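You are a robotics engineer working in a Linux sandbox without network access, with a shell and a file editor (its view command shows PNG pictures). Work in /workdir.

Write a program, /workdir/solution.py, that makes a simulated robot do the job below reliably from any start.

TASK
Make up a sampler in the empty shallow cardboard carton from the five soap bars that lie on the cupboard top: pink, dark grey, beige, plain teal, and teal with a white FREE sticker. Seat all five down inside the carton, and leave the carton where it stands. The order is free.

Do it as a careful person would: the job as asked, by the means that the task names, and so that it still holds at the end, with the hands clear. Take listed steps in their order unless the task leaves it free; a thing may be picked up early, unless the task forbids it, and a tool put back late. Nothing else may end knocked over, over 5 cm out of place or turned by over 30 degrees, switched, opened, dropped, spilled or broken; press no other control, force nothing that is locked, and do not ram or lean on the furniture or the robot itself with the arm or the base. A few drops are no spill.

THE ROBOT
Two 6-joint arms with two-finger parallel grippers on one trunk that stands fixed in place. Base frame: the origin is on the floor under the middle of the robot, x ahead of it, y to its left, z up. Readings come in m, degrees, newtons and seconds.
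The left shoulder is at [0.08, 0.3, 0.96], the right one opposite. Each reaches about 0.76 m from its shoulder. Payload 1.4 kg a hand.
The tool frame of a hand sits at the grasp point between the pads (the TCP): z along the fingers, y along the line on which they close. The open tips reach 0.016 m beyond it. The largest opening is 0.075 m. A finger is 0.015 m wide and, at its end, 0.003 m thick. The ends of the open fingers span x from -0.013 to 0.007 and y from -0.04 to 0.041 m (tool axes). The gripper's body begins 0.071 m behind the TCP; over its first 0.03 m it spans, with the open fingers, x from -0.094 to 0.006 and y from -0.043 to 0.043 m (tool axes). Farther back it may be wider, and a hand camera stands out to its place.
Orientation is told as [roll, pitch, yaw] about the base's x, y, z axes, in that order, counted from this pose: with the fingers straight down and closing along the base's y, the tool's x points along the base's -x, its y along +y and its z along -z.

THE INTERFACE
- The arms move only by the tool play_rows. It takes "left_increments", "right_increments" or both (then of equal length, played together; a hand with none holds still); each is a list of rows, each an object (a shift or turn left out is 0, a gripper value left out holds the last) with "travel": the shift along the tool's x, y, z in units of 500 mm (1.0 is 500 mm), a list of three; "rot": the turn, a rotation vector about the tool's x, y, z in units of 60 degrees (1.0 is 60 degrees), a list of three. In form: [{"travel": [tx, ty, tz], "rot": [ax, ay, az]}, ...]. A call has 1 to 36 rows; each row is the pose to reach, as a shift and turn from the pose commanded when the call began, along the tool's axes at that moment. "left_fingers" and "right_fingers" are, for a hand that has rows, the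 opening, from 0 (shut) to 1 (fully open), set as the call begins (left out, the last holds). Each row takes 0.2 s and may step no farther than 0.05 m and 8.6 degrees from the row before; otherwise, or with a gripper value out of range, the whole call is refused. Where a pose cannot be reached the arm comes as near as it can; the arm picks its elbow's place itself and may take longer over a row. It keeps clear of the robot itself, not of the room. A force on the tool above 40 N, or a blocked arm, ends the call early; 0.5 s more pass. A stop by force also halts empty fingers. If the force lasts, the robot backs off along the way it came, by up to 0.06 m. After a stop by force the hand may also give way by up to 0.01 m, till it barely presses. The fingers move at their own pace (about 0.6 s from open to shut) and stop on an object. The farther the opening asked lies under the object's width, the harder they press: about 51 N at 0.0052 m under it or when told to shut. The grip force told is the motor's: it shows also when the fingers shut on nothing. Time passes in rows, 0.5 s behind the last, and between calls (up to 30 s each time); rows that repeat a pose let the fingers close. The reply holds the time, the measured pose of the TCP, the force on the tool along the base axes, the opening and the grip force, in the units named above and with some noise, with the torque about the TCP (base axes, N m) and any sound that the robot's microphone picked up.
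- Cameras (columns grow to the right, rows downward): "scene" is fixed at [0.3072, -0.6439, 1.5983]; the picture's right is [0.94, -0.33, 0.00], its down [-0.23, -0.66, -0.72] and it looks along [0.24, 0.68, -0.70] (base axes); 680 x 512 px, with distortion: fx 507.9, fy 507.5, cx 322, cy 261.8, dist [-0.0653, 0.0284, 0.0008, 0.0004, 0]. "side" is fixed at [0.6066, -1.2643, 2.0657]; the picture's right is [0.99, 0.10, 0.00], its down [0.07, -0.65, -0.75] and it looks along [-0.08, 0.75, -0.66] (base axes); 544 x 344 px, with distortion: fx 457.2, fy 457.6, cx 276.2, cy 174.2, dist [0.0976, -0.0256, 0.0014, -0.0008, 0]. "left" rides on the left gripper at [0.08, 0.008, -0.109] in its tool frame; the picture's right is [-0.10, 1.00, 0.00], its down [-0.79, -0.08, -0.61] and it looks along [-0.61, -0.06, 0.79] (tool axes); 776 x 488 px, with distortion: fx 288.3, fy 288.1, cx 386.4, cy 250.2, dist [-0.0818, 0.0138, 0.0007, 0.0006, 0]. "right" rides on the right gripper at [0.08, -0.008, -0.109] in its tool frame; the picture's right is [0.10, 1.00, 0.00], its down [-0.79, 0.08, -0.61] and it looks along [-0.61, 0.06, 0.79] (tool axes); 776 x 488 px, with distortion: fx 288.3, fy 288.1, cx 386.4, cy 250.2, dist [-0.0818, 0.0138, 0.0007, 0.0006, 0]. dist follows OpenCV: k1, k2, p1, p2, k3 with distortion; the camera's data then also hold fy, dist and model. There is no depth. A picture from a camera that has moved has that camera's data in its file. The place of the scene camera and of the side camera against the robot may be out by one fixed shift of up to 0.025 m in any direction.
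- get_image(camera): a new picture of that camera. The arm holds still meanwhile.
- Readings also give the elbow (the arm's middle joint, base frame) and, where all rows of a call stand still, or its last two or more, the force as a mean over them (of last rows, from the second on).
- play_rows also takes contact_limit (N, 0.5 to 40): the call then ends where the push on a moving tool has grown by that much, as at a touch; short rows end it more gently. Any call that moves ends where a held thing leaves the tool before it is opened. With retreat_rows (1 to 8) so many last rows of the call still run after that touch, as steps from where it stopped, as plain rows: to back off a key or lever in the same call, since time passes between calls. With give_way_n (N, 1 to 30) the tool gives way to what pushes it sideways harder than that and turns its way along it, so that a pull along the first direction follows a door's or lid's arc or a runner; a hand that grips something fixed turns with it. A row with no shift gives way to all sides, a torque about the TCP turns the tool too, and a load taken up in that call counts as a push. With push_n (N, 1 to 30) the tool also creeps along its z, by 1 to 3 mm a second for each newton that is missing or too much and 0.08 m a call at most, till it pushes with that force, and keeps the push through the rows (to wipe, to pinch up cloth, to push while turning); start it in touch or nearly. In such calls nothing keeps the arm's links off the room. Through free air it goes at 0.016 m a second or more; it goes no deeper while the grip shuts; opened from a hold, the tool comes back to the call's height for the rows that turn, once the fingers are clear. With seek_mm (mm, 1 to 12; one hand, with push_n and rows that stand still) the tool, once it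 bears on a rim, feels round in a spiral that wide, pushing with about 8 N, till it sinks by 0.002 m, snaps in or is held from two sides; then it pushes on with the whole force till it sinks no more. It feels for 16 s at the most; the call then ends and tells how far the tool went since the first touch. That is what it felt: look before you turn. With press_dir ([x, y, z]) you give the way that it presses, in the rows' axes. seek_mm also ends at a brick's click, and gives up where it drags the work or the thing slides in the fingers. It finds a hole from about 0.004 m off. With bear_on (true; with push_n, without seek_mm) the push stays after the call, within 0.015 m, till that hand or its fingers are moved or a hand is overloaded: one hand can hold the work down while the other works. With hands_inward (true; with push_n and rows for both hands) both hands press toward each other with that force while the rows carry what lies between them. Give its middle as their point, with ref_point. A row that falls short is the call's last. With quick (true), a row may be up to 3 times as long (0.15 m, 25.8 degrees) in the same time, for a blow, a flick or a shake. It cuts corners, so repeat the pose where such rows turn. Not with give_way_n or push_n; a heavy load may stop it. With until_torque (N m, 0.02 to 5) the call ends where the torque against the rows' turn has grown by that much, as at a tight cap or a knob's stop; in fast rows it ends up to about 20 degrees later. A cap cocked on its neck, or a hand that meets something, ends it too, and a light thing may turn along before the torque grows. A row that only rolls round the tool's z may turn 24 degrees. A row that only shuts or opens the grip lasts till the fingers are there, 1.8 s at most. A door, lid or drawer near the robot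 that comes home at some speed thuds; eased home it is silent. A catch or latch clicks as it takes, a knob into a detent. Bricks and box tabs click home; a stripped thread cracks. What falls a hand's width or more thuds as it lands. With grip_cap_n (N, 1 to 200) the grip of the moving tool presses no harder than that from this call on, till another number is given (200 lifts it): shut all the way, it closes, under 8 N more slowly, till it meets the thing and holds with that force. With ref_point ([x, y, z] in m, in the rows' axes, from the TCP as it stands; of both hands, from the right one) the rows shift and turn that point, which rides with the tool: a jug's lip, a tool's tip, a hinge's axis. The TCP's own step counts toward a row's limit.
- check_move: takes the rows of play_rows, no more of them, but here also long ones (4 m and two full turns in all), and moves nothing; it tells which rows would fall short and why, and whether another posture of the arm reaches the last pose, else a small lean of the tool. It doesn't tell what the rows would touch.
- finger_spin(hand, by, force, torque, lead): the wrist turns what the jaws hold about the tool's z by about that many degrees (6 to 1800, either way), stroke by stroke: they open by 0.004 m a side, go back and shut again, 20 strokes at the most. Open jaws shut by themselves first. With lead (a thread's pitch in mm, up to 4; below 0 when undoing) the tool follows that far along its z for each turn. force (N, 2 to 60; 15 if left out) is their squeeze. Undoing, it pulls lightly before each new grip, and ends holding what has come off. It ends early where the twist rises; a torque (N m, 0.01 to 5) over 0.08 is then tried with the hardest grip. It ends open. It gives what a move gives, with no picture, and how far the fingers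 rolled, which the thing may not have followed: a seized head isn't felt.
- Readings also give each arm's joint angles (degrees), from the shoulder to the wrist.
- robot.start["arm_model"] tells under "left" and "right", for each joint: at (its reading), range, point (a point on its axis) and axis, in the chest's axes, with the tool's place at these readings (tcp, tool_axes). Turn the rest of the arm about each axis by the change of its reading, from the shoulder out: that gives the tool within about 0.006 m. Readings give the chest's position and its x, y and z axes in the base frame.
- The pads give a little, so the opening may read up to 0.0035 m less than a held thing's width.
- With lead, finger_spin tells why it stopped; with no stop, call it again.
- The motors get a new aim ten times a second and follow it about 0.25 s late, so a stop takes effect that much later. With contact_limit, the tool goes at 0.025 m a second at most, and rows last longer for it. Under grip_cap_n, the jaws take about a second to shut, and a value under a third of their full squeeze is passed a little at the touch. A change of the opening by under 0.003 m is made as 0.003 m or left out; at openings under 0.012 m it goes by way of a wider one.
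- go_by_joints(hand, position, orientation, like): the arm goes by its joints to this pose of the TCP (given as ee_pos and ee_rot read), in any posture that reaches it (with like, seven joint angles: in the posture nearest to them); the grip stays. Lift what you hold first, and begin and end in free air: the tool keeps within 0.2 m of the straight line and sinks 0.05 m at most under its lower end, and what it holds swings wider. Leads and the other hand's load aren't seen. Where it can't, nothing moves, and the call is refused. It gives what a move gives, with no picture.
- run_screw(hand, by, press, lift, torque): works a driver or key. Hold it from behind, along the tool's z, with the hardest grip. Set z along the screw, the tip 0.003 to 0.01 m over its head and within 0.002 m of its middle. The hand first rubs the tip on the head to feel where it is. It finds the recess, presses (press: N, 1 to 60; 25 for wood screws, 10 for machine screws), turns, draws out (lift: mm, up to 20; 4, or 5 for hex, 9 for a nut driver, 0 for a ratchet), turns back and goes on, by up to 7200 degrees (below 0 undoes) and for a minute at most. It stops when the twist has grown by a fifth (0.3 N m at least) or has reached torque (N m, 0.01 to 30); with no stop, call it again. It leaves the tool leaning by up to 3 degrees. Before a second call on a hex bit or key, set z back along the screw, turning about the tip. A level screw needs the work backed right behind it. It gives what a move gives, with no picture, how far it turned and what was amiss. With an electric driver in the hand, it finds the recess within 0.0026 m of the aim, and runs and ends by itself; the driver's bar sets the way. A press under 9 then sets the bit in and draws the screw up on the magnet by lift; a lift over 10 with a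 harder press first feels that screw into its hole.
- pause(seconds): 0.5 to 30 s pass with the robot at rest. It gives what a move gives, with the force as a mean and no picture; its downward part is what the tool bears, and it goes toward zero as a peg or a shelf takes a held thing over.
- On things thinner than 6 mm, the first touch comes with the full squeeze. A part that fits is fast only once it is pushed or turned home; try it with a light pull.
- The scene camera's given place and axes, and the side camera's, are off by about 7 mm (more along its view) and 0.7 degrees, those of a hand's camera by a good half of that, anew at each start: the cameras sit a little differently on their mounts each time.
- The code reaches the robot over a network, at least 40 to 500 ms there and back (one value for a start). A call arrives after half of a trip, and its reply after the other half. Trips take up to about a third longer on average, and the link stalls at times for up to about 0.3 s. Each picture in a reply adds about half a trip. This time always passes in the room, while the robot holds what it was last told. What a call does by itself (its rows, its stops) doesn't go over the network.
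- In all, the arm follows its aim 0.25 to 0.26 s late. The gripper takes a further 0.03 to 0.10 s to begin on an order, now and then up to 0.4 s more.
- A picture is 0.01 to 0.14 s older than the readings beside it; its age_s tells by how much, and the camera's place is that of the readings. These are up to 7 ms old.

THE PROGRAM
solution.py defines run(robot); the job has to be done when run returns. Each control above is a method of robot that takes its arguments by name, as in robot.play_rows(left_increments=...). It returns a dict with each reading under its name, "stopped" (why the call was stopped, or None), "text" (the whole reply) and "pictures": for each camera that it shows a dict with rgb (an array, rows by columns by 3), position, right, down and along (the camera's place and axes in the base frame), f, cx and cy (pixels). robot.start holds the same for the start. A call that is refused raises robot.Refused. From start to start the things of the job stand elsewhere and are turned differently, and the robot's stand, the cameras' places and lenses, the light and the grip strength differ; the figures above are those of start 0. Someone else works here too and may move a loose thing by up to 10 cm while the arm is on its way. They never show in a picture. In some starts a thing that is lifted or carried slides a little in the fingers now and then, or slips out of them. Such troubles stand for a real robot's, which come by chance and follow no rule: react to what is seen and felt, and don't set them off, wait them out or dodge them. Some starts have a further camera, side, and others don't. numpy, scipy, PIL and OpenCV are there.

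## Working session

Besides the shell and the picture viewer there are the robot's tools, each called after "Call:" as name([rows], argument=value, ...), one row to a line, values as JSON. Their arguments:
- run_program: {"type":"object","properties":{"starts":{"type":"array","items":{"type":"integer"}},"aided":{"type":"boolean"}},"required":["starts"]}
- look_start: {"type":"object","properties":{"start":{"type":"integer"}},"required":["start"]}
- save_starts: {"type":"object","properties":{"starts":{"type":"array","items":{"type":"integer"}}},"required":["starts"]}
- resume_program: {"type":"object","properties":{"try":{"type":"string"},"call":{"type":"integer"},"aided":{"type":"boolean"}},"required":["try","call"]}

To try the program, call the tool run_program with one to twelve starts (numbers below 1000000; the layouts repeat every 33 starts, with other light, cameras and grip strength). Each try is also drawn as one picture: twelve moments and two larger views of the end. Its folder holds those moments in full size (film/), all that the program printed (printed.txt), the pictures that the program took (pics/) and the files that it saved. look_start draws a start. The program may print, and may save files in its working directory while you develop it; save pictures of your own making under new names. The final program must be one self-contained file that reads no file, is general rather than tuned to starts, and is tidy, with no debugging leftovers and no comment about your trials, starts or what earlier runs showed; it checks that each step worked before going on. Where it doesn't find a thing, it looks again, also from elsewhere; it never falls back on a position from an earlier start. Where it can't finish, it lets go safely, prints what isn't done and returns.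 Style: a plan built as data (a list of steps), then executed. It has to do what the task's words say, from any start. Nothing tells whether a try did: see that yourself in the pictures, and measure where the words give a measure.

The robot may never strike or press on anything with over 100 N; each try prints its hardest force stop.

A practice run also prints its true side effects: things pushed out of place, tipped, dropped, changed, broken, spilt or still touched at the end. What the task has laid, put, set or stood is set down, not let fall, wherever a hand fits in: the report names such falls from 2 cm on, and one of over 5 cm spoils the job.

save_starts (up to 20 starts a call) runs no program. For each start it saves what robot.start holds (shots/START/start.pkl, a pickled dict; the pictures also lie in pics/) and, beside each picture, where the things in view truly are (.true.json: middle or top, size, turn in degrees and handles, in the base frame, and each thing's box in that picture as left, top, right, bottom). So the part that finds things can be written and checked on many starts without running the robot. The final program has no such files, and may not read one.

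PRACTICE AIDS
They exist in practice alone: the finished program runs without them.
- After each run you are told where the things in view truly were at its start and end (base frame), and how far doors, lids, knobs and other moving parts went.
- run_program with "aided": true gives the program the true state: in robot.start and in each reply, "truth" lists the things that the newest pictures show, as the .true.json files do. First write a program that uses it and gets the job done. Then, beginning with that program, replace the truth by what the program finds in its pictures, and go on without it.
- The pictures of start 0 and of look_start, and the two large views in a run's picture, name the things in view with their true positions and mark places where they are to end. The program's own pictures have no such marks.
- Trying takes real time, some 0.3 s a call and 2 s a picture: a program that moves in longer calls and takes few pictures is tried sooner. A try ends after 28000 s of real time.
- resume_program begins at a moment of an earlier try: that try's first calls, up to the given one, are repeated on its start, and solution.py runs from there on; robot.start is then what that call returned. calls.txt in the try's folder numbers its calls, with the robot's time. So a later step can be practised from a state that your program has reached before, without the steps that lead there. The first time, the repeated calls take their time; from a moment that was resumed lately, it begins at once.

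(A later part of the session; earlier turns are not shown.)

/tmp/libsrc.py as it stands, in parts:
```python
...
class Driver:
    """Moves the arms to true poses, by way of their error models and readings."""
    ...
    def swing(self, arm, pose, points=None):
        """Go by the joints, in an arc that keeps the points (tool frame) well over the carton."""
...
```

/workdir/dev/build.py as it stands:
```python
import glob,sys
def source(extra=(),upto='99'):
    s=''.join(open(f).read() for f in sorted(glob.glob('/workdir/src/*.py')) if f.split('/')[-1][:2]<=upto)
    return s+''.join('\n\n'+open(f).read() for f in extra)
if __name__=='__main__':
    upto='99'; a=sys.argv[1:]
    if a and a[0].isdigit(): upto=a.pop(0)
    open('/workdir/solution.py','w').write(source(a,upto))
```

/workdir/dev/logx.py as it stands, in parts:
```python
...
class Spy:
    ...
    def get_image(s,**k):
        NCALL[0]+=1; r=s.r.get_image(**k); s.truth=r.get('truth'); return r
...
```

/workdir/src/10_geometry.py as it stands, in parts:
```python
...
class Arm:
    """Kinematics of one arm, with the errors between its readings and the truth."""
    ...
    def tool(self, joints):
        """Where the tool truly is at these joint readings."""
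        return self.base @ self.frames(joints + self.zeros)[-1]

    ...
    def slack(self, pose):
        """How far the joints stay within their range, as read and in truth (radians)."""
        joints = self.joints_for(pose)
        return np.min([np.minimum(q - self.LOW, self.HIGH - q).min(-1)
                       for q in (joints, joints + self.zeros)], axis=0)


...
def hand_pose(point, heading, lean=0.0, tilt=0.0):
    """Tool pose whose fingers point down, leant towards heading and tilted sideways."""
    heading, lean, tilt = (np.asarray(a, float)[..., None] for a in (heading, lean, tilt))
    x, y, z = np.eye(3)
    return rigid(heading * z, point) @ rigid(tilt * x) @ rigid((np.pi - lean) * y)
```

```bash
cd /workdir; grep -A30 "STEP.*s:pla" runs/009_start2/log.txt | cut -c1-200 | head -24; echo; grep -v "^  up\|^  look" runs/009_start0/log.txt | cut -c1-250
```

```text
STEP #124 t=177 s:pla:L([26,-15],[-89,1])>T(190,-139,130)
  look #126 t1.4 c1.9 wob 1.9
  down #133 cost 1.9 lean 47 slack 0.24 1,0,3 1,-1,2 -2,0,-5 1,-1,0 F [ 3.1 -1.  -0.1]
  up w 0.0000 -5,1,-10 2,-1,-1 0,0,1
  look #143 t+ c2.2 d1.9 p1.1 b0.7 wob 2.2
  done False (192,-164,-19|-51) carton (451,-34,890|90)
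PLAN #143 5s c:sti:R(0,0)>1(-52,0,15) c:pla:L(37,35)>1(62,0,105) 
STEP #143 t=203 c:sti:R(0,0)>1(-52,0,15)
  look #147 t2.5 s2.6 d2.0 p2.0 b1.5 wob 1.9
  look #150 s1.8 d2.1 p1.8 wob 1.7
  down #155 cost 0.0 lean 0 slack 0.44 0,0,-1 0,-1,1 0,0,-2 0,0,-2 0,0,-1 F [5.1 0.6 0.2]
  up w 0.0606 -5,-1,-9 1,0,-1
  look #161 c1.5 wob 1.3 held [ 0.1 -2.   0.1] [ 0.9 -0.4  1.2]
  look #165 c1.1 p1.3 wob 1.5 held [-0.1 -0.1  0. ] [ 0.1 -0.   0.1]
  down #171 cost 0.1 lean 2 slack 0.21 0,1,-2 0,0,-2 0,0,1 -1,0,2 -1,0,2 -1,0,2 F [-1.3 -1.  -2.2]
  up w 0.0666 2,1,-2 0,0,5
  look #176 c1.7 p1.2 s+ wob 1.4
  done True (-52,1,7|15) carton (451,-32,890|90)
STEP #176 t=245 c:pla:L(37,35)>1(62,0,105)
  look #180 t2.2 wob 2.5
  look #184 t2.4 wob 2.1
  down #187 cost 0.4 lean 37 slack 0.15 -1,1,-2 -1,1,0 1,-1,1 F [ 1.8 -1.7  0.9]
  up w 0.0605 -1,1,-22 -1,1,0
  look #193 c1.5 b3.0 s3.1 wob 2.0 held [-0.1  0.8  0.2] [ 1.9 -0.5 -1.2]

SURVEY #30 18s tspcb pcb tpcb tcb tpcb tpcd tscd d scd tsc sd spcb t(727,274,870|-89) s(601,-301,870|68) p(478,222,871|94) c(669,16,890|7) b(589,344,871|11) d(489,-328,871|-95)
PLAN #30 10s c:pin:L(46,0)>0(-41,-0,90) s:pin:L([-30,-3],[30,3])>0(-10,0,90) s:pin:R([-30,-3],[29,3])>0(20,-0,90) s:pin:L([-30,-3],[49,6])>0(70,-0,90) s:pin:R([-30,-3],[19,2])>0(90,-0,90) c:bei:L(46,0)>0(-41,-0,90) s:bei:L([-30,-3],[29,3])>0(-12,0,90
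STEP #30 t=54 c:pin:L(46,0)>0(-41,-0,90)
  down #41 cost 0.0 lean 46 slack 0.46 -1,-1,-1 0,0,-1 1,-1,1 0,-1,0 F [-0.4 -0.2  0.7]
  down #57 cost 1.2 lean 49 slack 0.14 -1,0,-6 0,-1,3 0,0,4 0,0,-2 1,0,-3 1,0,-3 F [ 0.6 -1.1 -0.1]
  done False (-34,-10,-17|93) carton (668,15,890|7)
PLAN #65 9s s:pin:L([-30,0],[43,5])>0(9,-11,91) s:pin:L([-30,0],[19,2])>0(29,-11,90) s:pin:L([-30,-3],[29,3])>0(59,-11,90) s:pin:R([-30,-3],[19,2])>0(79,-11,90) c:bei:L(46,0)>0(-41,0,90) s:bei:L([-30,-3],[29,3])>0(-11,-0,90) s:bei:R([-30,-3],[29,3])>
STEP #65 t=104 s:pin:L([-30,0],[43,5])>0(9,-11,91)
  down #74 cost 1.9 lean 47 slack 0.58 2,0,5 0,1,-1 1,0,1 0,0,0 F [ 1.3 -0.2  1.9]
  done True (12,-8,-17|94) carton (669,15,890|7)
STEP #82 t=117 s:pin:L([-30,0],[19,2])>0(29,-11,90)
  down #91 cost 0.9 lean 47 slack 0.42 -1,-1,-6 0,-1,2 1,-1,6 0,1,0 F [-3.   1.3  0.9]
  done False (34,-6,-17|96) carton (669,15,890|7)
PLAN #100 7s s:pin:R([-32,4],[35,4])>0(69,-8,92) s:pin:R([-31,3],[20,2])>0(89,-9,91) c:bei:L(46,0)>0(-41,-0,90) s:bei:L([-30,-3],[29,3])>0(-12,-0,90) s:bei:R([-30,-3],[29,3])>0(19,-0,90) c:dar:R(0,0)>T(-206,-132,93) c:dar:L(46,0)>0(-53,0,90) c:sti:R(
STEP #100 t=139 s:pin:R([-32,4],[35,4])>0(69,-8,92)
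  down #110 cost 1.1 lean 54 slack 0.57 0,0,1 -1,1,0 -1,1,1 0,0,0 F [3.6 1.8 1.2]
  done False (65,-4,-17|82) carton (669,15,890|7)
PLAN #119 5s s:pin:R([-30,-21],[24,2])>0(88,-2,87) c:bei:L(46,0)>0(-41,-0,90) s:bei:L([-30,-3],[29,3])>0(-11,-0,90) s:bei:R([-30,-3],[29,3])>0(19,-0,90) c:dar:R(0,0)>T(-206,-132,93) c:dar:L(46,0)>0(-53,0,90) c:sti:R(46,35)>1(26,-18,165) s:pla:L([30,3
STEP #119 t=170 s:pin:R([-30,-21],[24,2])>0(88,-2,87)
  down #130 cost 0.8 lean 54 slack 0.47 0,0,0 1,1,5 0,1,2 -1,0,-3 -1,0,-3 0,0,-2 F [-7.5 -4.8  0.4]
  done False (85,-4,-17|96) carton (669,15,890|7)
PLAN #139 5s c:bei:L(46,0)>0(-41,0,90) s:bei:L([-30,-3],[29,3])>0(-11,0,90) s:bei:R([-30,-3],[29,3])>0(18,0,90) c:dar:R(0,0)>T(-206,-132,93) c:dar:L(46,0)>0(-53,0,90) c:sti:R(46,35)>1(26,-18,165) s:pla:L([30,30],[-89,-1])>T(18,245,114) c:pla:L(46,18)
STEP #139 t=197 c:bei:L(46,0)>0(-41,0,90)
  down #151 cost 0.0 lean 46 slack 1.11 -1,0,1 2,1,1 -1,1,-1 -1,0,-2 0,0,-1 F [-3.1 -0.2  0.9]
  down #167 cost 0.8 lean 50 slack 0.19 0,-1,4 0,0,-1 0,0,0 3,0,3 3,-1,3 1,0,2 F [-6.3  2.4 -0.9]
  done False (-36,-4,-16|-91) carton (669,16,890|7)
PLAN #174 3s s:bei:R([-30,-4],[33,4])>0(-2,-3,90) s:bei:R([-30,-4],[19,2])>0(18,-3,90) c:dar:R(0,0)>T(-206,-132,93) c:dar:L(46,0)>0(-53,0,90) c:sti:R(46,35)>1(26,-18,165) s:pla:L([29,30],[-89,-1])>T(18,245,114) c:pla:L(46,18)>1(-71,-0,75) 
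STEP #174 t=240 s:bei:R([-30,-4],[33,4])>0(-2,-3,90)
  down #186 cost 1.6 lean 38 slack 0.53 -1,0,-10 -1,1,-6 0,0,-1 1,0,4 -1,-1,-1 2,1,3 F [4.1 2.9 0.8]
  TROUBLE #199 Trouble the beige is not where it was
SURVEY #227 17s ptcbs pcb tc ptcb ptcb ptcbd ptcbsd pcbd csd ptcbs ptcbsd pcbs p(752,19,874|103) t(730,273,870|-89) c(670,15,890|7) b(627,1,874|-81) s(601,-301,870|68) d(488,-328,871|-95)
PLAN #227 3s s:bei:L([-32,8],[12,1])>0(-32,-10,91) s:bei:R([-30,-2],[50,5])>0(18,-10,90) c:dar:R(0,0)>T(-207,-131,93) c:dar:L(46,0)>0(-53,0,90) c:sti:R(46,35)>1(26,-18,165) s:pla:L([29,30],[-89,-1])>T(18,245,114) c:pla:L(46,18)>1(-71,0,75) 
STEP #227 t=322 s:bei:L([-32,8],[12,1])>0(-32,-10,91)
  down #238 cost 1.4 lean 38 slack 0.37 -1,0,-13 1,-1,3 -1,0,-3 1,0,3 1,0,2 0,1,1 F [-2.3  0.4 -1.1]
  done False (-42,-10,-17|-88) carton (671,15,890|7)
PLAN #246 4s s:bei:L([-31,1],[20,2])>0(-22,-11,91) s:bei:R([-30,-2],[39,4])>0(18,-11,90) c:dar:R(0,0)>T(-208,-131,93) c:dar:L(46,0)>0(-53,0,90) c:sti:R(46,35)>1(26,-18,165) s:pla:L([29,30],[-89,-1])>T(18,245,114) c:pla:L(46,18)>1(-71,0,75) 
STEP #246 t=350 s:bei:L([-31,1],[20,2])>0(-22,-11,91)
  down #255 cost 2.0 lean 38 slack 0.46 -1,0,-6 0,0,-6 -1,-1,-2 0,0,0 F [ 4.8 -2.8  0. ]
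  done False (-43,-8,-17|-90) carton (671,14,890|7)
PLAN #264 4s s:bei:L([-30,-2],[21,2])>0(-22,-8,90) s:bei:R([-30,-3],[39,4])>0(18,-8,90) c:dar:R(0,0)>T(-208,-131,93) c:dar:L(46,0)>0(-53,0,90) c:sti:R(46,35)>1(26,-18,165) s:pla:L([29,30],[-89,-1])>T(18,245,114) c:pla:L(46,18)>1(-71,0,75) 
STEP #264 t=371 s:bei:L([-30,-2],[21,2])>0(-22,-8,90)
  down #274 cost 2.2 lean 38 slack 0.45 -1,0,-6 1,-1,0 0,0,-3 1,-1,-2 0,0,-1 F [ 8.6 -3.9 -0.5]
  done False (-41,-7,-17|-91) carton (671,14,890|7)
PLAN #283 3s s:bei:L([-30,-5],[18,2])>0(-22,-6,90) s:bei:R([-30,-3],[39,4])>0(18,-6,90) c:dar:R(0,0)>T(-208,-131,93) c:dar:L(46,0)>0(-53,0,90) c:sti:R(46,35)>1(26,-18,165) s:pla:L([29,30],[-89,-1])>T(18,245,114) c:pla:L(46,18)>1(-71,0,75) 
STEP #283 t=392 s:bei:L([-30,-5],[18,2])>0(-22,-6,90)
  down #292 cost 1.5 lean 38 slack 0.42 -1,0,-8 -1,1,-8 1,0,3 -1,1,0 F [ 4.9 -3.2  0.2]
  done False (-41,-5,-16|-92) carton (671,14,890|7)
PLAN #301 4s s:bei:L([-29,-7],[29,3])>0(-12,-4,89) s:bei:R([-30,-4],[29,3])>0(18,-4,90) c:dar:R(0,0)>T(-208,-131,93) c:dar:L(46,0)>0(-53,0,90) c:sti:R(46,35)>1(26,-18,165) s:pla:L([29,30],[-89,-1])>T(18,245,114) c:pla:L(46,18)>1(-71,0,75) 
STEP #301 t=410 s:bei:L([-29,-7],[29,3])>0(-12,-4,89)
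  down #310 cost 1.8 lean 47 slack 0.47 -2,1,-10 1,-1,-2 1,1,-1 1,1,0 F [ 6.1 -2.5  0. ]
  done False (-41,-5,-17|-92) carton (671,14,890|7)
PLAN #319 3s s:bei:L([-30,-7],[29,3])>0(-12,-4,89) s:bei:R([-30,-4],[29,3])>0(18,-4,90) c:dar:R(0,0)>T(-208,-131,93) c:dar:L(46,0)>0(-53,-0,90) c:sti:R(46,35)>1(26,-18,165) s:pla:L([29,30],[-89,-1])>T(18,245,114) c:pla:L(46,18)>1(-71,-0,75) 
STEP #319 t=428 s:bei:L([-30,-7],[29,3])>0(-12,-4,89)
  down #329 cost 1.8 lean 47 slack 0.47 0,0,-5 0,1,-4 1,0,2 0,0,2 0,0,1 F [ 3.4 -1.2  1.1]
  done False (-15,-4,-17|-86) carton (671,14,890|7)
PLAN #336 3s s:bei:R([-31,2],[33,3])>0(18,-5,91) c:dar:R(0,0)>T(-208,-131,93) c:dar:L(46,0)>0(-53,7,90) c:sti:R(46,35)>1(26,-18,165) s:pla:L([29,30],[-89,-1])>T(18,245,114) c:pla:L(46,18)>1(-71,0,75) 
STEP #336 t=444 s:bei:R([-31,2],[33,3])>0(18,-5,91)
  down #346 cost 0.6 lean 47 slack 0.57 1,0,0 0,0,-4 0,0,2 1,1,2 1,0,0 F [0.8 0.7 0.6]
  done False (14,-3,-16|-92) carton (671,14,890|7)
PLAN #354 3s s:bei:L([-29,-12],[14,1])>0(28,-2,89) c:sti:R(46,0)>0(-66,-12,180) c:dar:R(46,35)>1(26,-18,165) s:pla:L([29,30],[-89,-1])>T(18,245,114) c:pla:L(46,18)>1(-71,0,75) 
STEP #354 t=464 s:bei:L([-29,-12],[14,1])>0(28,-2,89)
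  down #365 cost 0.9 lean 47 slack 0.36 1,0,2 1,0,0 0,0,0 0,-1,2 0,0,-4 0,0,-3 F [1.  0.  1.1]
  done False (22,-3,-17|-87) carton (672,14,890|7)
PLAN #373 3s c:dar:R(0,0)>T(-208,-131,93) c:dar:L(46,0)>0(-53,-7,90) c:sti:R(46,35)>1(26,-18,165) s:pla:L([29,30],[-89,-1])>T(18,245,114) c:pla:L(46,18)>1(-71,0,75) 
STEP #373 t=484 c:dar:R(0,0)>T(-208,-131,93)
  down #384 cost 0.0 lean 0 slack 0.34 0,1,-1 0,1,1 1,-1,4 0,-1,0 F [-4.6  1.9  0.6]
  down #398 cost 0.0 lean 1 slack 0.27 0,1,2 0,1,7 0,0,1 1,0,0 F [0.  0.2 0. ]
  done False (-209,-135,-19|93) carton (672,14,890|7)
PLAN #405 3s c:dar:L(46,0)>0(-53,-7,90) c:sti:R(46,35)>1(26,-18,165) s:pla:L([29,30],[-89,-1])>T(18,245,114) c:pla:L(46,18)>1(-71,0,75) 
STEP #405 t=523 c:dar:L(46,0)>0(-53,-7,90)
  down #418 cost 0.0 lean 46 slack 0.29 -1,0,1 2,-2,8 0,1,-2 0,1,-3 0,0,0 F [-6.7  4.6 -1.2]
  TROUBLE #419 Trouble the fingers did not close on the dark grey bar
SURVEY #447 20s ptbcs pbc tc ptbc ptbc ptbcd ptbcsd pbcd bcsd ptbcs ptbcsd pbcsd p(755,18,874|102) t(731,272,870|-89) b(692,14,874|-79) c(672,14,890|7) s(602,-302,870|68) d(508,-222,871|100)
PLAN #447 3s c:dar:R(14,0)>T(-183,-174,133) c:dar:L(46,18)>0(-53,-7,90) c:sti:R(46,35)>1(26,-18,165) s:pla:L([29,30],[-89,-1])>T(17,246,114) c:pla:L(46,18)>1(-71,0,75) 
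STEP #447 t=585 c:dar:R(14,0)>T(-183,-174,133)
  down #458 cost 0.0 lean 14 slack 0.26 -1,0,-3 1,0,2 -1,0,4 -1,0,-3 0,0,-1 F [-2.3 -0.5  0.3]
  down #474 cost 0.0 lean 12 slack 0.33 0,1,0 0,0,-2 0,1,2 1,1,6 1,0,0 F [ 0.8  0.9 -1.6]
  done True (-181,-175,-19|-47) carton (672,14,890|7)
STEP #479 t=623 c:dar:L(46,18)>0(-53,-7,90)
  down #489 cost 0.2 lean 46 slack 0.18 -1,-1,-4 -1,0,3 0,0,1 F [-2.5  1.4  1.1]
  TROUBLE #492 Trouble the left arm was stopped: stopped in row 6 (left hand): the held thing left the tool; the commanded pose is now the measured one
SURVEY #518 20s ptbcsd pbc tc ptbc ptbc ptbcd ptbcsd pbcd bcsd ptbcs ptbcsd pbcsd p(755,18,874|102) t(732,272,870|-89) b(692,14,874|-79) c(672,14,890|7) s(602,-302,871|68) d(494,-163,871|-43)
PLAN #518 3s c:dar:L(46,35)>0(-58,0,90) c:sti:R(46,35)>1(26,-18,165) s:pla:L([30,30],[-89,-1])>T(17,246,114) c:pla:L(46,18)>1(-71,0,75) 
STEP #518 t=689 c:dar:L(46,35)>0(-58,0,90)
  down #528 cost 0.4 lean 46 slack 0.65 0,-1,-1 -1,1,2 0,-1,1 F [ 0.  -0.3  2.3]
  down #545 cost 1.8 lean 41 slack 0.09 1,-1,-5 0,0,4 -1,0,-3 1,-1,2 1,0,2 1,-1,-1 F [-1.  -0.3  0. ]
  done True (-56,-1,-15|-88) carton (672,14,890|7)
STEP #552 t=738 c:sti:R(46,35)>1(26,-18,165)
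  down #565 cost 0.4 lean 46 slack 0.30 2,1,1 -1,1,-1 1,-1,9 -1,0,-4 -2,0,-3 F [-2.9  0.1 -1.5]
  down #581 cost 1.7 lean 48 slack 0.01 1,1,-2 0,1,-1 0,0,1 1,1,2 1,1,-1 0,0,-1 F [-11.9  -6.3  -4.6]
  done False (18,-15,5|-16) carton (672,14,890|7)
PLAN #586 0s  LEFT
SURVEY #613 19s stcd scd stc stcdp stcdp stcd stcd scd c stcd stcd scd s(691,1,895|-10) t(732,272,870|-89) c(672,14,890|7) d(616,6,874|-81) p(754,17,874|98) b(692,14,874|-79)
PLAN #613 0s  LEFT
END #614 t=832
```

```bash
cd /workdir; grep -A4 "STEP #246\|STEP #301\|STEP #319\|STEP #174" runs/009_start0/log.txt | grep -v PLAN| cut -c1-200; sed -n 253,262p runs/009_start0/calls.txt | tr '\n' ';'
cat > dev/x4.py <<'E'
def run(robot):
    d=Driver(robot); L,R=[Arm(h,{**robot.start,'pictures':{h:robot.get_image(camera=h)['pictures'][h]}}) for h in('left','right')]
    T=d.tool(L); print(T.round(3))
    tip=T[:3,3]; p=hand_pose(tip+(-.02,-.12,.14),np.radians(60),np.radians(28)); print(R.slack(p))
    d.swing(R,p); robot.get_image(camera='right'); robot.get_image(camera='scene')
E
cd dev; python3 build.py x4.py
```

```text
STEP #174 t=240 s:bei:R([-30,-4],[33,4])>0(-2,-3,90)
  look #177 c1.3 p1.6 b1.8 wob 2.0
  down #186 cost 1.6 lean 38 slack 0.53 -1,0,-10 -1,1,-6 0,0,-1 1,0,4 -1,-1,-1 2,1,3 F [4.1 2.9 0.8]
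  up w 0.0000 5,4,-16 -17,-11,-39 2,1,6
  look #195 p1.9 wob 2.0
--
STEP #246 t=350 s:bei:L([-31,1],[20,2])>0(-22,-11,91)
  look #248 p1.4 t0.8 c0.6 b0.8 s1.8 d1.3 wob 1.4
  down #255 cost 2.0 lean 38 slack 0.46 -1,0,-6 0,0,-6 -1,-1,-2 0,0,0 F [ 4.8 -2.8  0. ]
  up w 0.0000 3,-1,-16 -6,5,-18 1,-1,5
  look #264 b+ p1.5 t0.6 c0.3 s1.5 d1.1 wob 0.7
--
STEP #301 t=410 s:bei:L([-29,-7],[29,3])>0(-12,-4,89)
  look #303 p1.4 t0.5 c0.5 b0.6 s1.9 d1.3 wob 0.9
  down #310 cost 1.8 lean 47 slack 0.47 -2,1,-10 1,-1,-2 1,1,-1 1,1,0 F [ 6.1 -2.5  0. ]
  up w 0.0000 1,-2,-14 -7,2,-20 0,0,0
  look #319 b+ p1.5 t0.5 c0.4 s1.5 d1.1 wob 0.8
--
STEP #319 t=428 s:bei:L([-30,-7],[29,3])>0(-12,-4,89)
  look #321 p1.3 t0.5 c0.4 b0.6 s1.8 d1.5 wob 0.9
  down #329 cost 1.8 lean 47 slack 0.47 0,0,-5 0,1,-4 1,0,2 0,0,2 0,0,1 F [ 3.4 -1.2  1.1]
  up w 0.0000 2,2,-18 0,1,-1
  look #336 p1.5 t0.6 c0.6 b+ s1.5 d1.3 wob 1.1
253 455.6 s play_rows;254 456.7 s play_rows;255 457.7 s play_rows;256 458.8 s play_rows;257 460.0 s play_rows;258 461.1 s play_rows;259 462.3 s play_rows;260 464.0 s play_rows;261 465.4 s play_rows;262 466.9 s play_rows;
```

Call:
resume_program(try="009_start0", call=256)

```text
start 0: the program ran to its end; ended at 464 s after 5 calls; force stops 0; side effects: none; picture: runs/010_start0/film.png
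truly, at the start (base frame, m): soap bar middle [0.476, 0.223, 0.87], turned 94.0 degrees; soap carton middle [0.67, 0.019, 0.891], turned 8.0 degrees; soap bar middle [0.494, -0.327, 0.87], turned -94.0 degrees; soap bar middle [0.586, 0.347, 0.87], turned 12.0 degrees; soap bar middle [0.726, 0.278, 0.87], turned -88.0 degrees; stickered soap bar middle [0.606, -0.298, 0.87], turned 69.0 degrees; right cupboard door middle [0.431, -0.424, 0.67], turned to 0.0 degrees (shut 0.0, open 108.0); left cupboard door middle [0.431, 0.124, 0.67], turned to 0.0 degrees (shut 0.0, open 108.0); kitchen scale tare button middle [0.514, -0.565, 0.879], slid to -0.0 (shut 0.0, open 0.002); kitchen scale middle [0.6, -0.51, 0.869], turned -90.0 degrees; rubber stamp middle [0.802, -0.35, 0.899], turned -90.0 degrees
truly, at the end (base frame, m): soap bar middle [0.752, 0.024, 0.874], turned 103.0 degrees; soap carton middle [0.671, 0.019, 0.891], turned 8.0 degrees; soap bar middle [0.494, -0.327, 0.87], turned -94.0 degrees; soap bar middle [0.628, 0.004, 0.874], turned -79.0 degrees; soap bar middle [0.726, 0.278, 0.87], turned -88.0 degrees; stickered soap bar middle [0.606, -0.298, 0.87], turned 69.0 degrees; left cupboard door middle [0.431, 0.124, 0.67], turned to 0.0 degrees (shut 0.0, open 108.0); rubber stamp middle [0.802, -0.35, 0.899], turned -90.0 degrees; kitchen scale middle [0.6, -0.51, 0.869], turned -90.0 degrees; right cupboard door middle [0.431, -0.424, 0.67], turned to 0.0 degrees (shut 0.0, open 108.0)
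truly, parts that move: right cupboard door turns from 0 (shut) to 108 (open) degrees: 0 at the start, 0 to 0 on the way, 0 at the end; left cupboard door turns from 0 (shut) to 108 (open) degrees: 0 at the start, 0 to 0 on the way, 0 at the end; kitchen scale tare button slides from 0 (shut) to 2 (open) mm: -0 at the start, -0 to -0 on the way, -0 at the end
[[ 0.285  0.891  0.354  0.594]
 [ 0.866 -0.08  -0.494  0.008]
 [-0.412  0.447 -0.794  0.902]
 [ 0.     0.     0.     1.   ]]
-0.30088106025806904
```

```bash
cd /workdir; ls runs/010_start0/pics; cd dev; python3 - <<'E'
import cv2,glob,numpy as np
fs=sorted(glob.glob('../runs/010_start0/pics/*.png'))
g=lambda k:[f for f in fs if k in f][-1]
a=cv2.imread(g('left')); b=cv2.imread(g('right')); c=cv2.imread(g('scene'))
c=cv2.resize(c[60:260,230:490],None,fx=2.44,fy=2.44,interpolation=cv2.INTER_CUBIC)
im=np.hstack([a[:,100:680],b[:,100:680],c[:488]]); cv2.imwrite('../view/a.png',(255*(im/255.)**.7).astype(np.uint8))
E
```

```text
294_left.json
294_left.png
295_right.json
295_right.png
298_right.json
298_right.png
299_scene.json
299_scene.png
```

View /workdir/view/a.png

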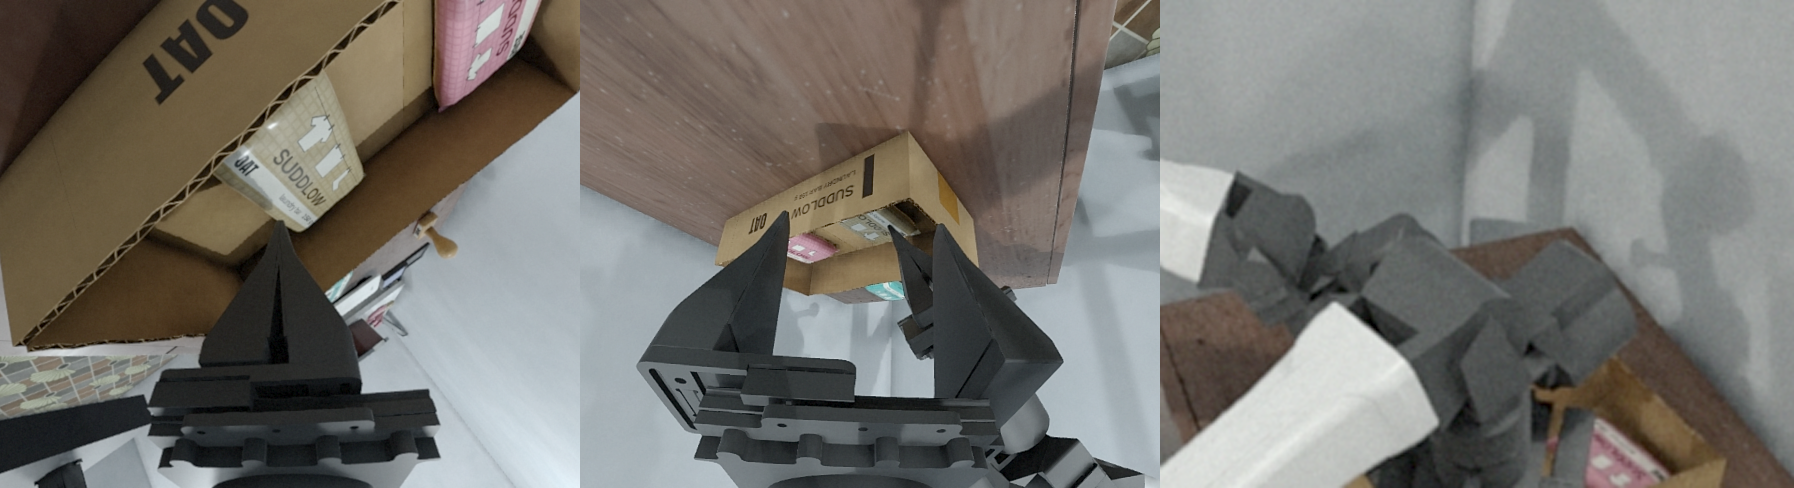

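```bash
cd /workdir; grep -A7 "STEP #405\|STEP #479" runs/009_start0/log.txt | grep -v "PLAN\|SURVEY"| cut -c1-200; grep -A9 "STEP #174" runs/009_start0/log.txt | tail -6 | cut -c1-100; cd dev; cat > vp.py <<'E'
import sys,cv2,glob,numpy as np
run=sys.argv[1]; ims=[]
for n in sys.argv[2:]:
    f=[f for f in glob.glob(f'../runs/{run}/pics/*.png') if int(f.split('/')[-1].split('_')[0])==int(n)][0]
    im=cv2.imread(f); im=(255*(im/255.)**.75).astype(np.uint8); im=cv2.resize(im,(480,302),interpolation=cv2.INTER_AREA); cv2.putText(im,f.split('/')[-1],(5,15),0,.5,(0,255,255)); ims.append(im)
c=min(len(ims),3 if len(ims) in(5,6,9) else 4)
while len(ims)%c: ims.append(ims[0]*0)
cv2.imwrite('../view/a.png',np.vstack([np.hstack(ims[i:i+c]) for i in range(0,len(ims),c)]))
E
ls ../runs/009_start0/pics/*.png | sed 's/.*\///;s/.png//' | tr '\n' ' ' | cut -c150-1500; grep -n get_image ../runs/009_start0/calls.txt | awk -F: '{printf "%s ",$1}' | cut -c1-600
```

```text
STEP #405 t=523 c:dar:L(46,0)>0(-53,-7,90)
  look #409 s2.0 d1.1 wob 1.4
  look #413  wob 0.0
  down #418 cost 0.0 lean 46 slack 0.29 -1,0,1 2,-2,8 0,1,-2 0,1,-3 0,0,0 F [-6.7  4.6 -1.2]
  TROUBLE #419 Trouble the fingers did not close on the dark grey bar
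STEP #447 t=585 c:dar:R(14,0)>T(-183,-174,133)
--
STEP #479 t=623 c:dar:L(46,18)>0(-53,-7,90)
  look #483 p0.7 b1.7 c0.5 s1.8 d1.5 wob 0.5
  look #486 c0.7 d0.9 wob 1.4
  down #489 cost 0.2 lean 46 slack 0.18 -1,-1,-4 -1,0,3 0,0,1 F [-2.5  1.4  1.1]
  up w 0.0605 -1,1,-26
  TROUBLE #492 Trouble the left arm was stopped: stopped in row 6 (left hand): the held thing left the tool; the commanded pose is now the measured one
  look #195 p1.9 wob 2.0
  look #197 c3.1 p1.8 wob 2.7
  look #199 c1.4 p1.6 wob 2.0
  TROUBLE #199 Trouble the beige is not where it was
SURVEY #227 17s ptcbs pcb tc ptcb ptcb ptcbd ptcbsd pcbd csd ptcbs ptcbsd pcbs p(752,19,874|103) t(7
PLAN #227 3s s:bei:L([-32,8],[12,1])>0(-32,-10,91) s:bei:R([-30,-2],[50,5])>0(18,-10,90) c:dar:R(0,0
ht 042_left 045_left 058_left 062_left 077_left 079_left 082_left 099_left 101_left 120_left 124_right 142_right 145_right 165_right 169_left 173_left 185_left 189_left 201_left 203_left 207_right 226_right 228_right 231_right 236_left 238_left 240_left 243_left 245_left 247_left 250_right 252_right 254_right 256_right 259_right 261_right 265_left 282_left 284_left 301_left 303_left 321_left 323_left 340_left 342_left 359_left 361_left 377_left 380_right 396_right 399_left 416_left 420_right 424_right 434_right 438_right 447_right 450_right 454_left 458_left 469_left 472_left 474_left 476_left 478_left 480_left 483_right 485_right 487_right 489_right 491_right 493_right 497_right 500_right 512_right 516_right 526_right 531_left 534_left 543_left 545_left 547_left 549_left 551_left 553_left 557_right 559_right 561_right 563_right 565_right 567_right 571_left 575_left 585_left 589_left 600_left 602_left 606_right 611_right 622_right 626_right 637_right 641_left 643_left 646_left 648_left 650_left 652_left 655_right 657_right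 659_right 661_right 663_right 665_right 
7 9 11 13 15 17 20 22 24 26 28 30 34 37 47 51 63 65 67 82 84 100 103 119 121 139 143 146 157 161 172 174 177 195 197 199 204 206 208 210 212 214 217 219 221 223 225 227 230 246 248 264 266 283 285 301 303 319 321 336 339 354 357 373 377 380 390 394 403 405 409 413 424 426 428 430 432 434 437 439 441 443 445 447 450 453 465 469 479 483 486 495 497 499 501 503 505 508 510 512 514 516 518 522 525 535 539 550 552 556 560 571 575 586 590 592 594 596 598 600 603 605 607 609 611 613 
```

```bash
cd /workdir; ls; ls dev src runs; wc -l src/*; cat dev/build.py
```

```text
dev
pics
runs
shots
solution.py
src
start0
view
dev:
ana0.py
ana1.py
ana2.py
ana3.py
base.py
build.py
cal.pkl
cam.py
chk.py
devfit.py
kin.py
labels.pkl
lib.py
logx.py
mont.py
outl.py
outl0.pkl
outl1.pkl
outl2.py
probe1.py
probe2.py
probe3.py
pts.pkl
t10.py
t11.py
t2.py
t3.py
t4.py
t5.py
t6.py
t7.py
t8.py
t9.py
t_survey.py
t_view.py
truecam.pkl
truth.py
vis0.py
vp.py
x1.py
x2.py
x3.py
x4.py
xbase.py

runs:
002_start0
003_start0
004_start12
004_start14
004_start7
004_start8
005_start0
006_start0
007_start0
007_start13
007_start14
008_start2
009_start0
009_start2
010_start0

src:
10_geometry.py
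20_vision.py
30_world.py
40_reach.py
50_plan.py
60_motion.py
70_job.py
  182 src/10_geometry.py
  350 src/20_vision.py
  221 src/30_world.py
  200 src/40_reach.py
  252 src/50_plan.py
   84 src/60_motion.py
  274 src/70_job.py
 1563 total
import glob,sys
def source(extra=(),upto='99'):
    s=''.join(open(f).read() for f in sorted(glob.glob('/workdir/src/*.py')) if f.split('/')[-1][:2]<=upto)
    return s+''.join('\n\n'+open(f).read() for f in extra)
if __name__=='__main__':
    upto='99'; a=sys.argv[1:]
    if a and a[0].isdigit(): upto=a.pop(0)
    open('/workdir/solution.py','w').write(source(a,upto))
```

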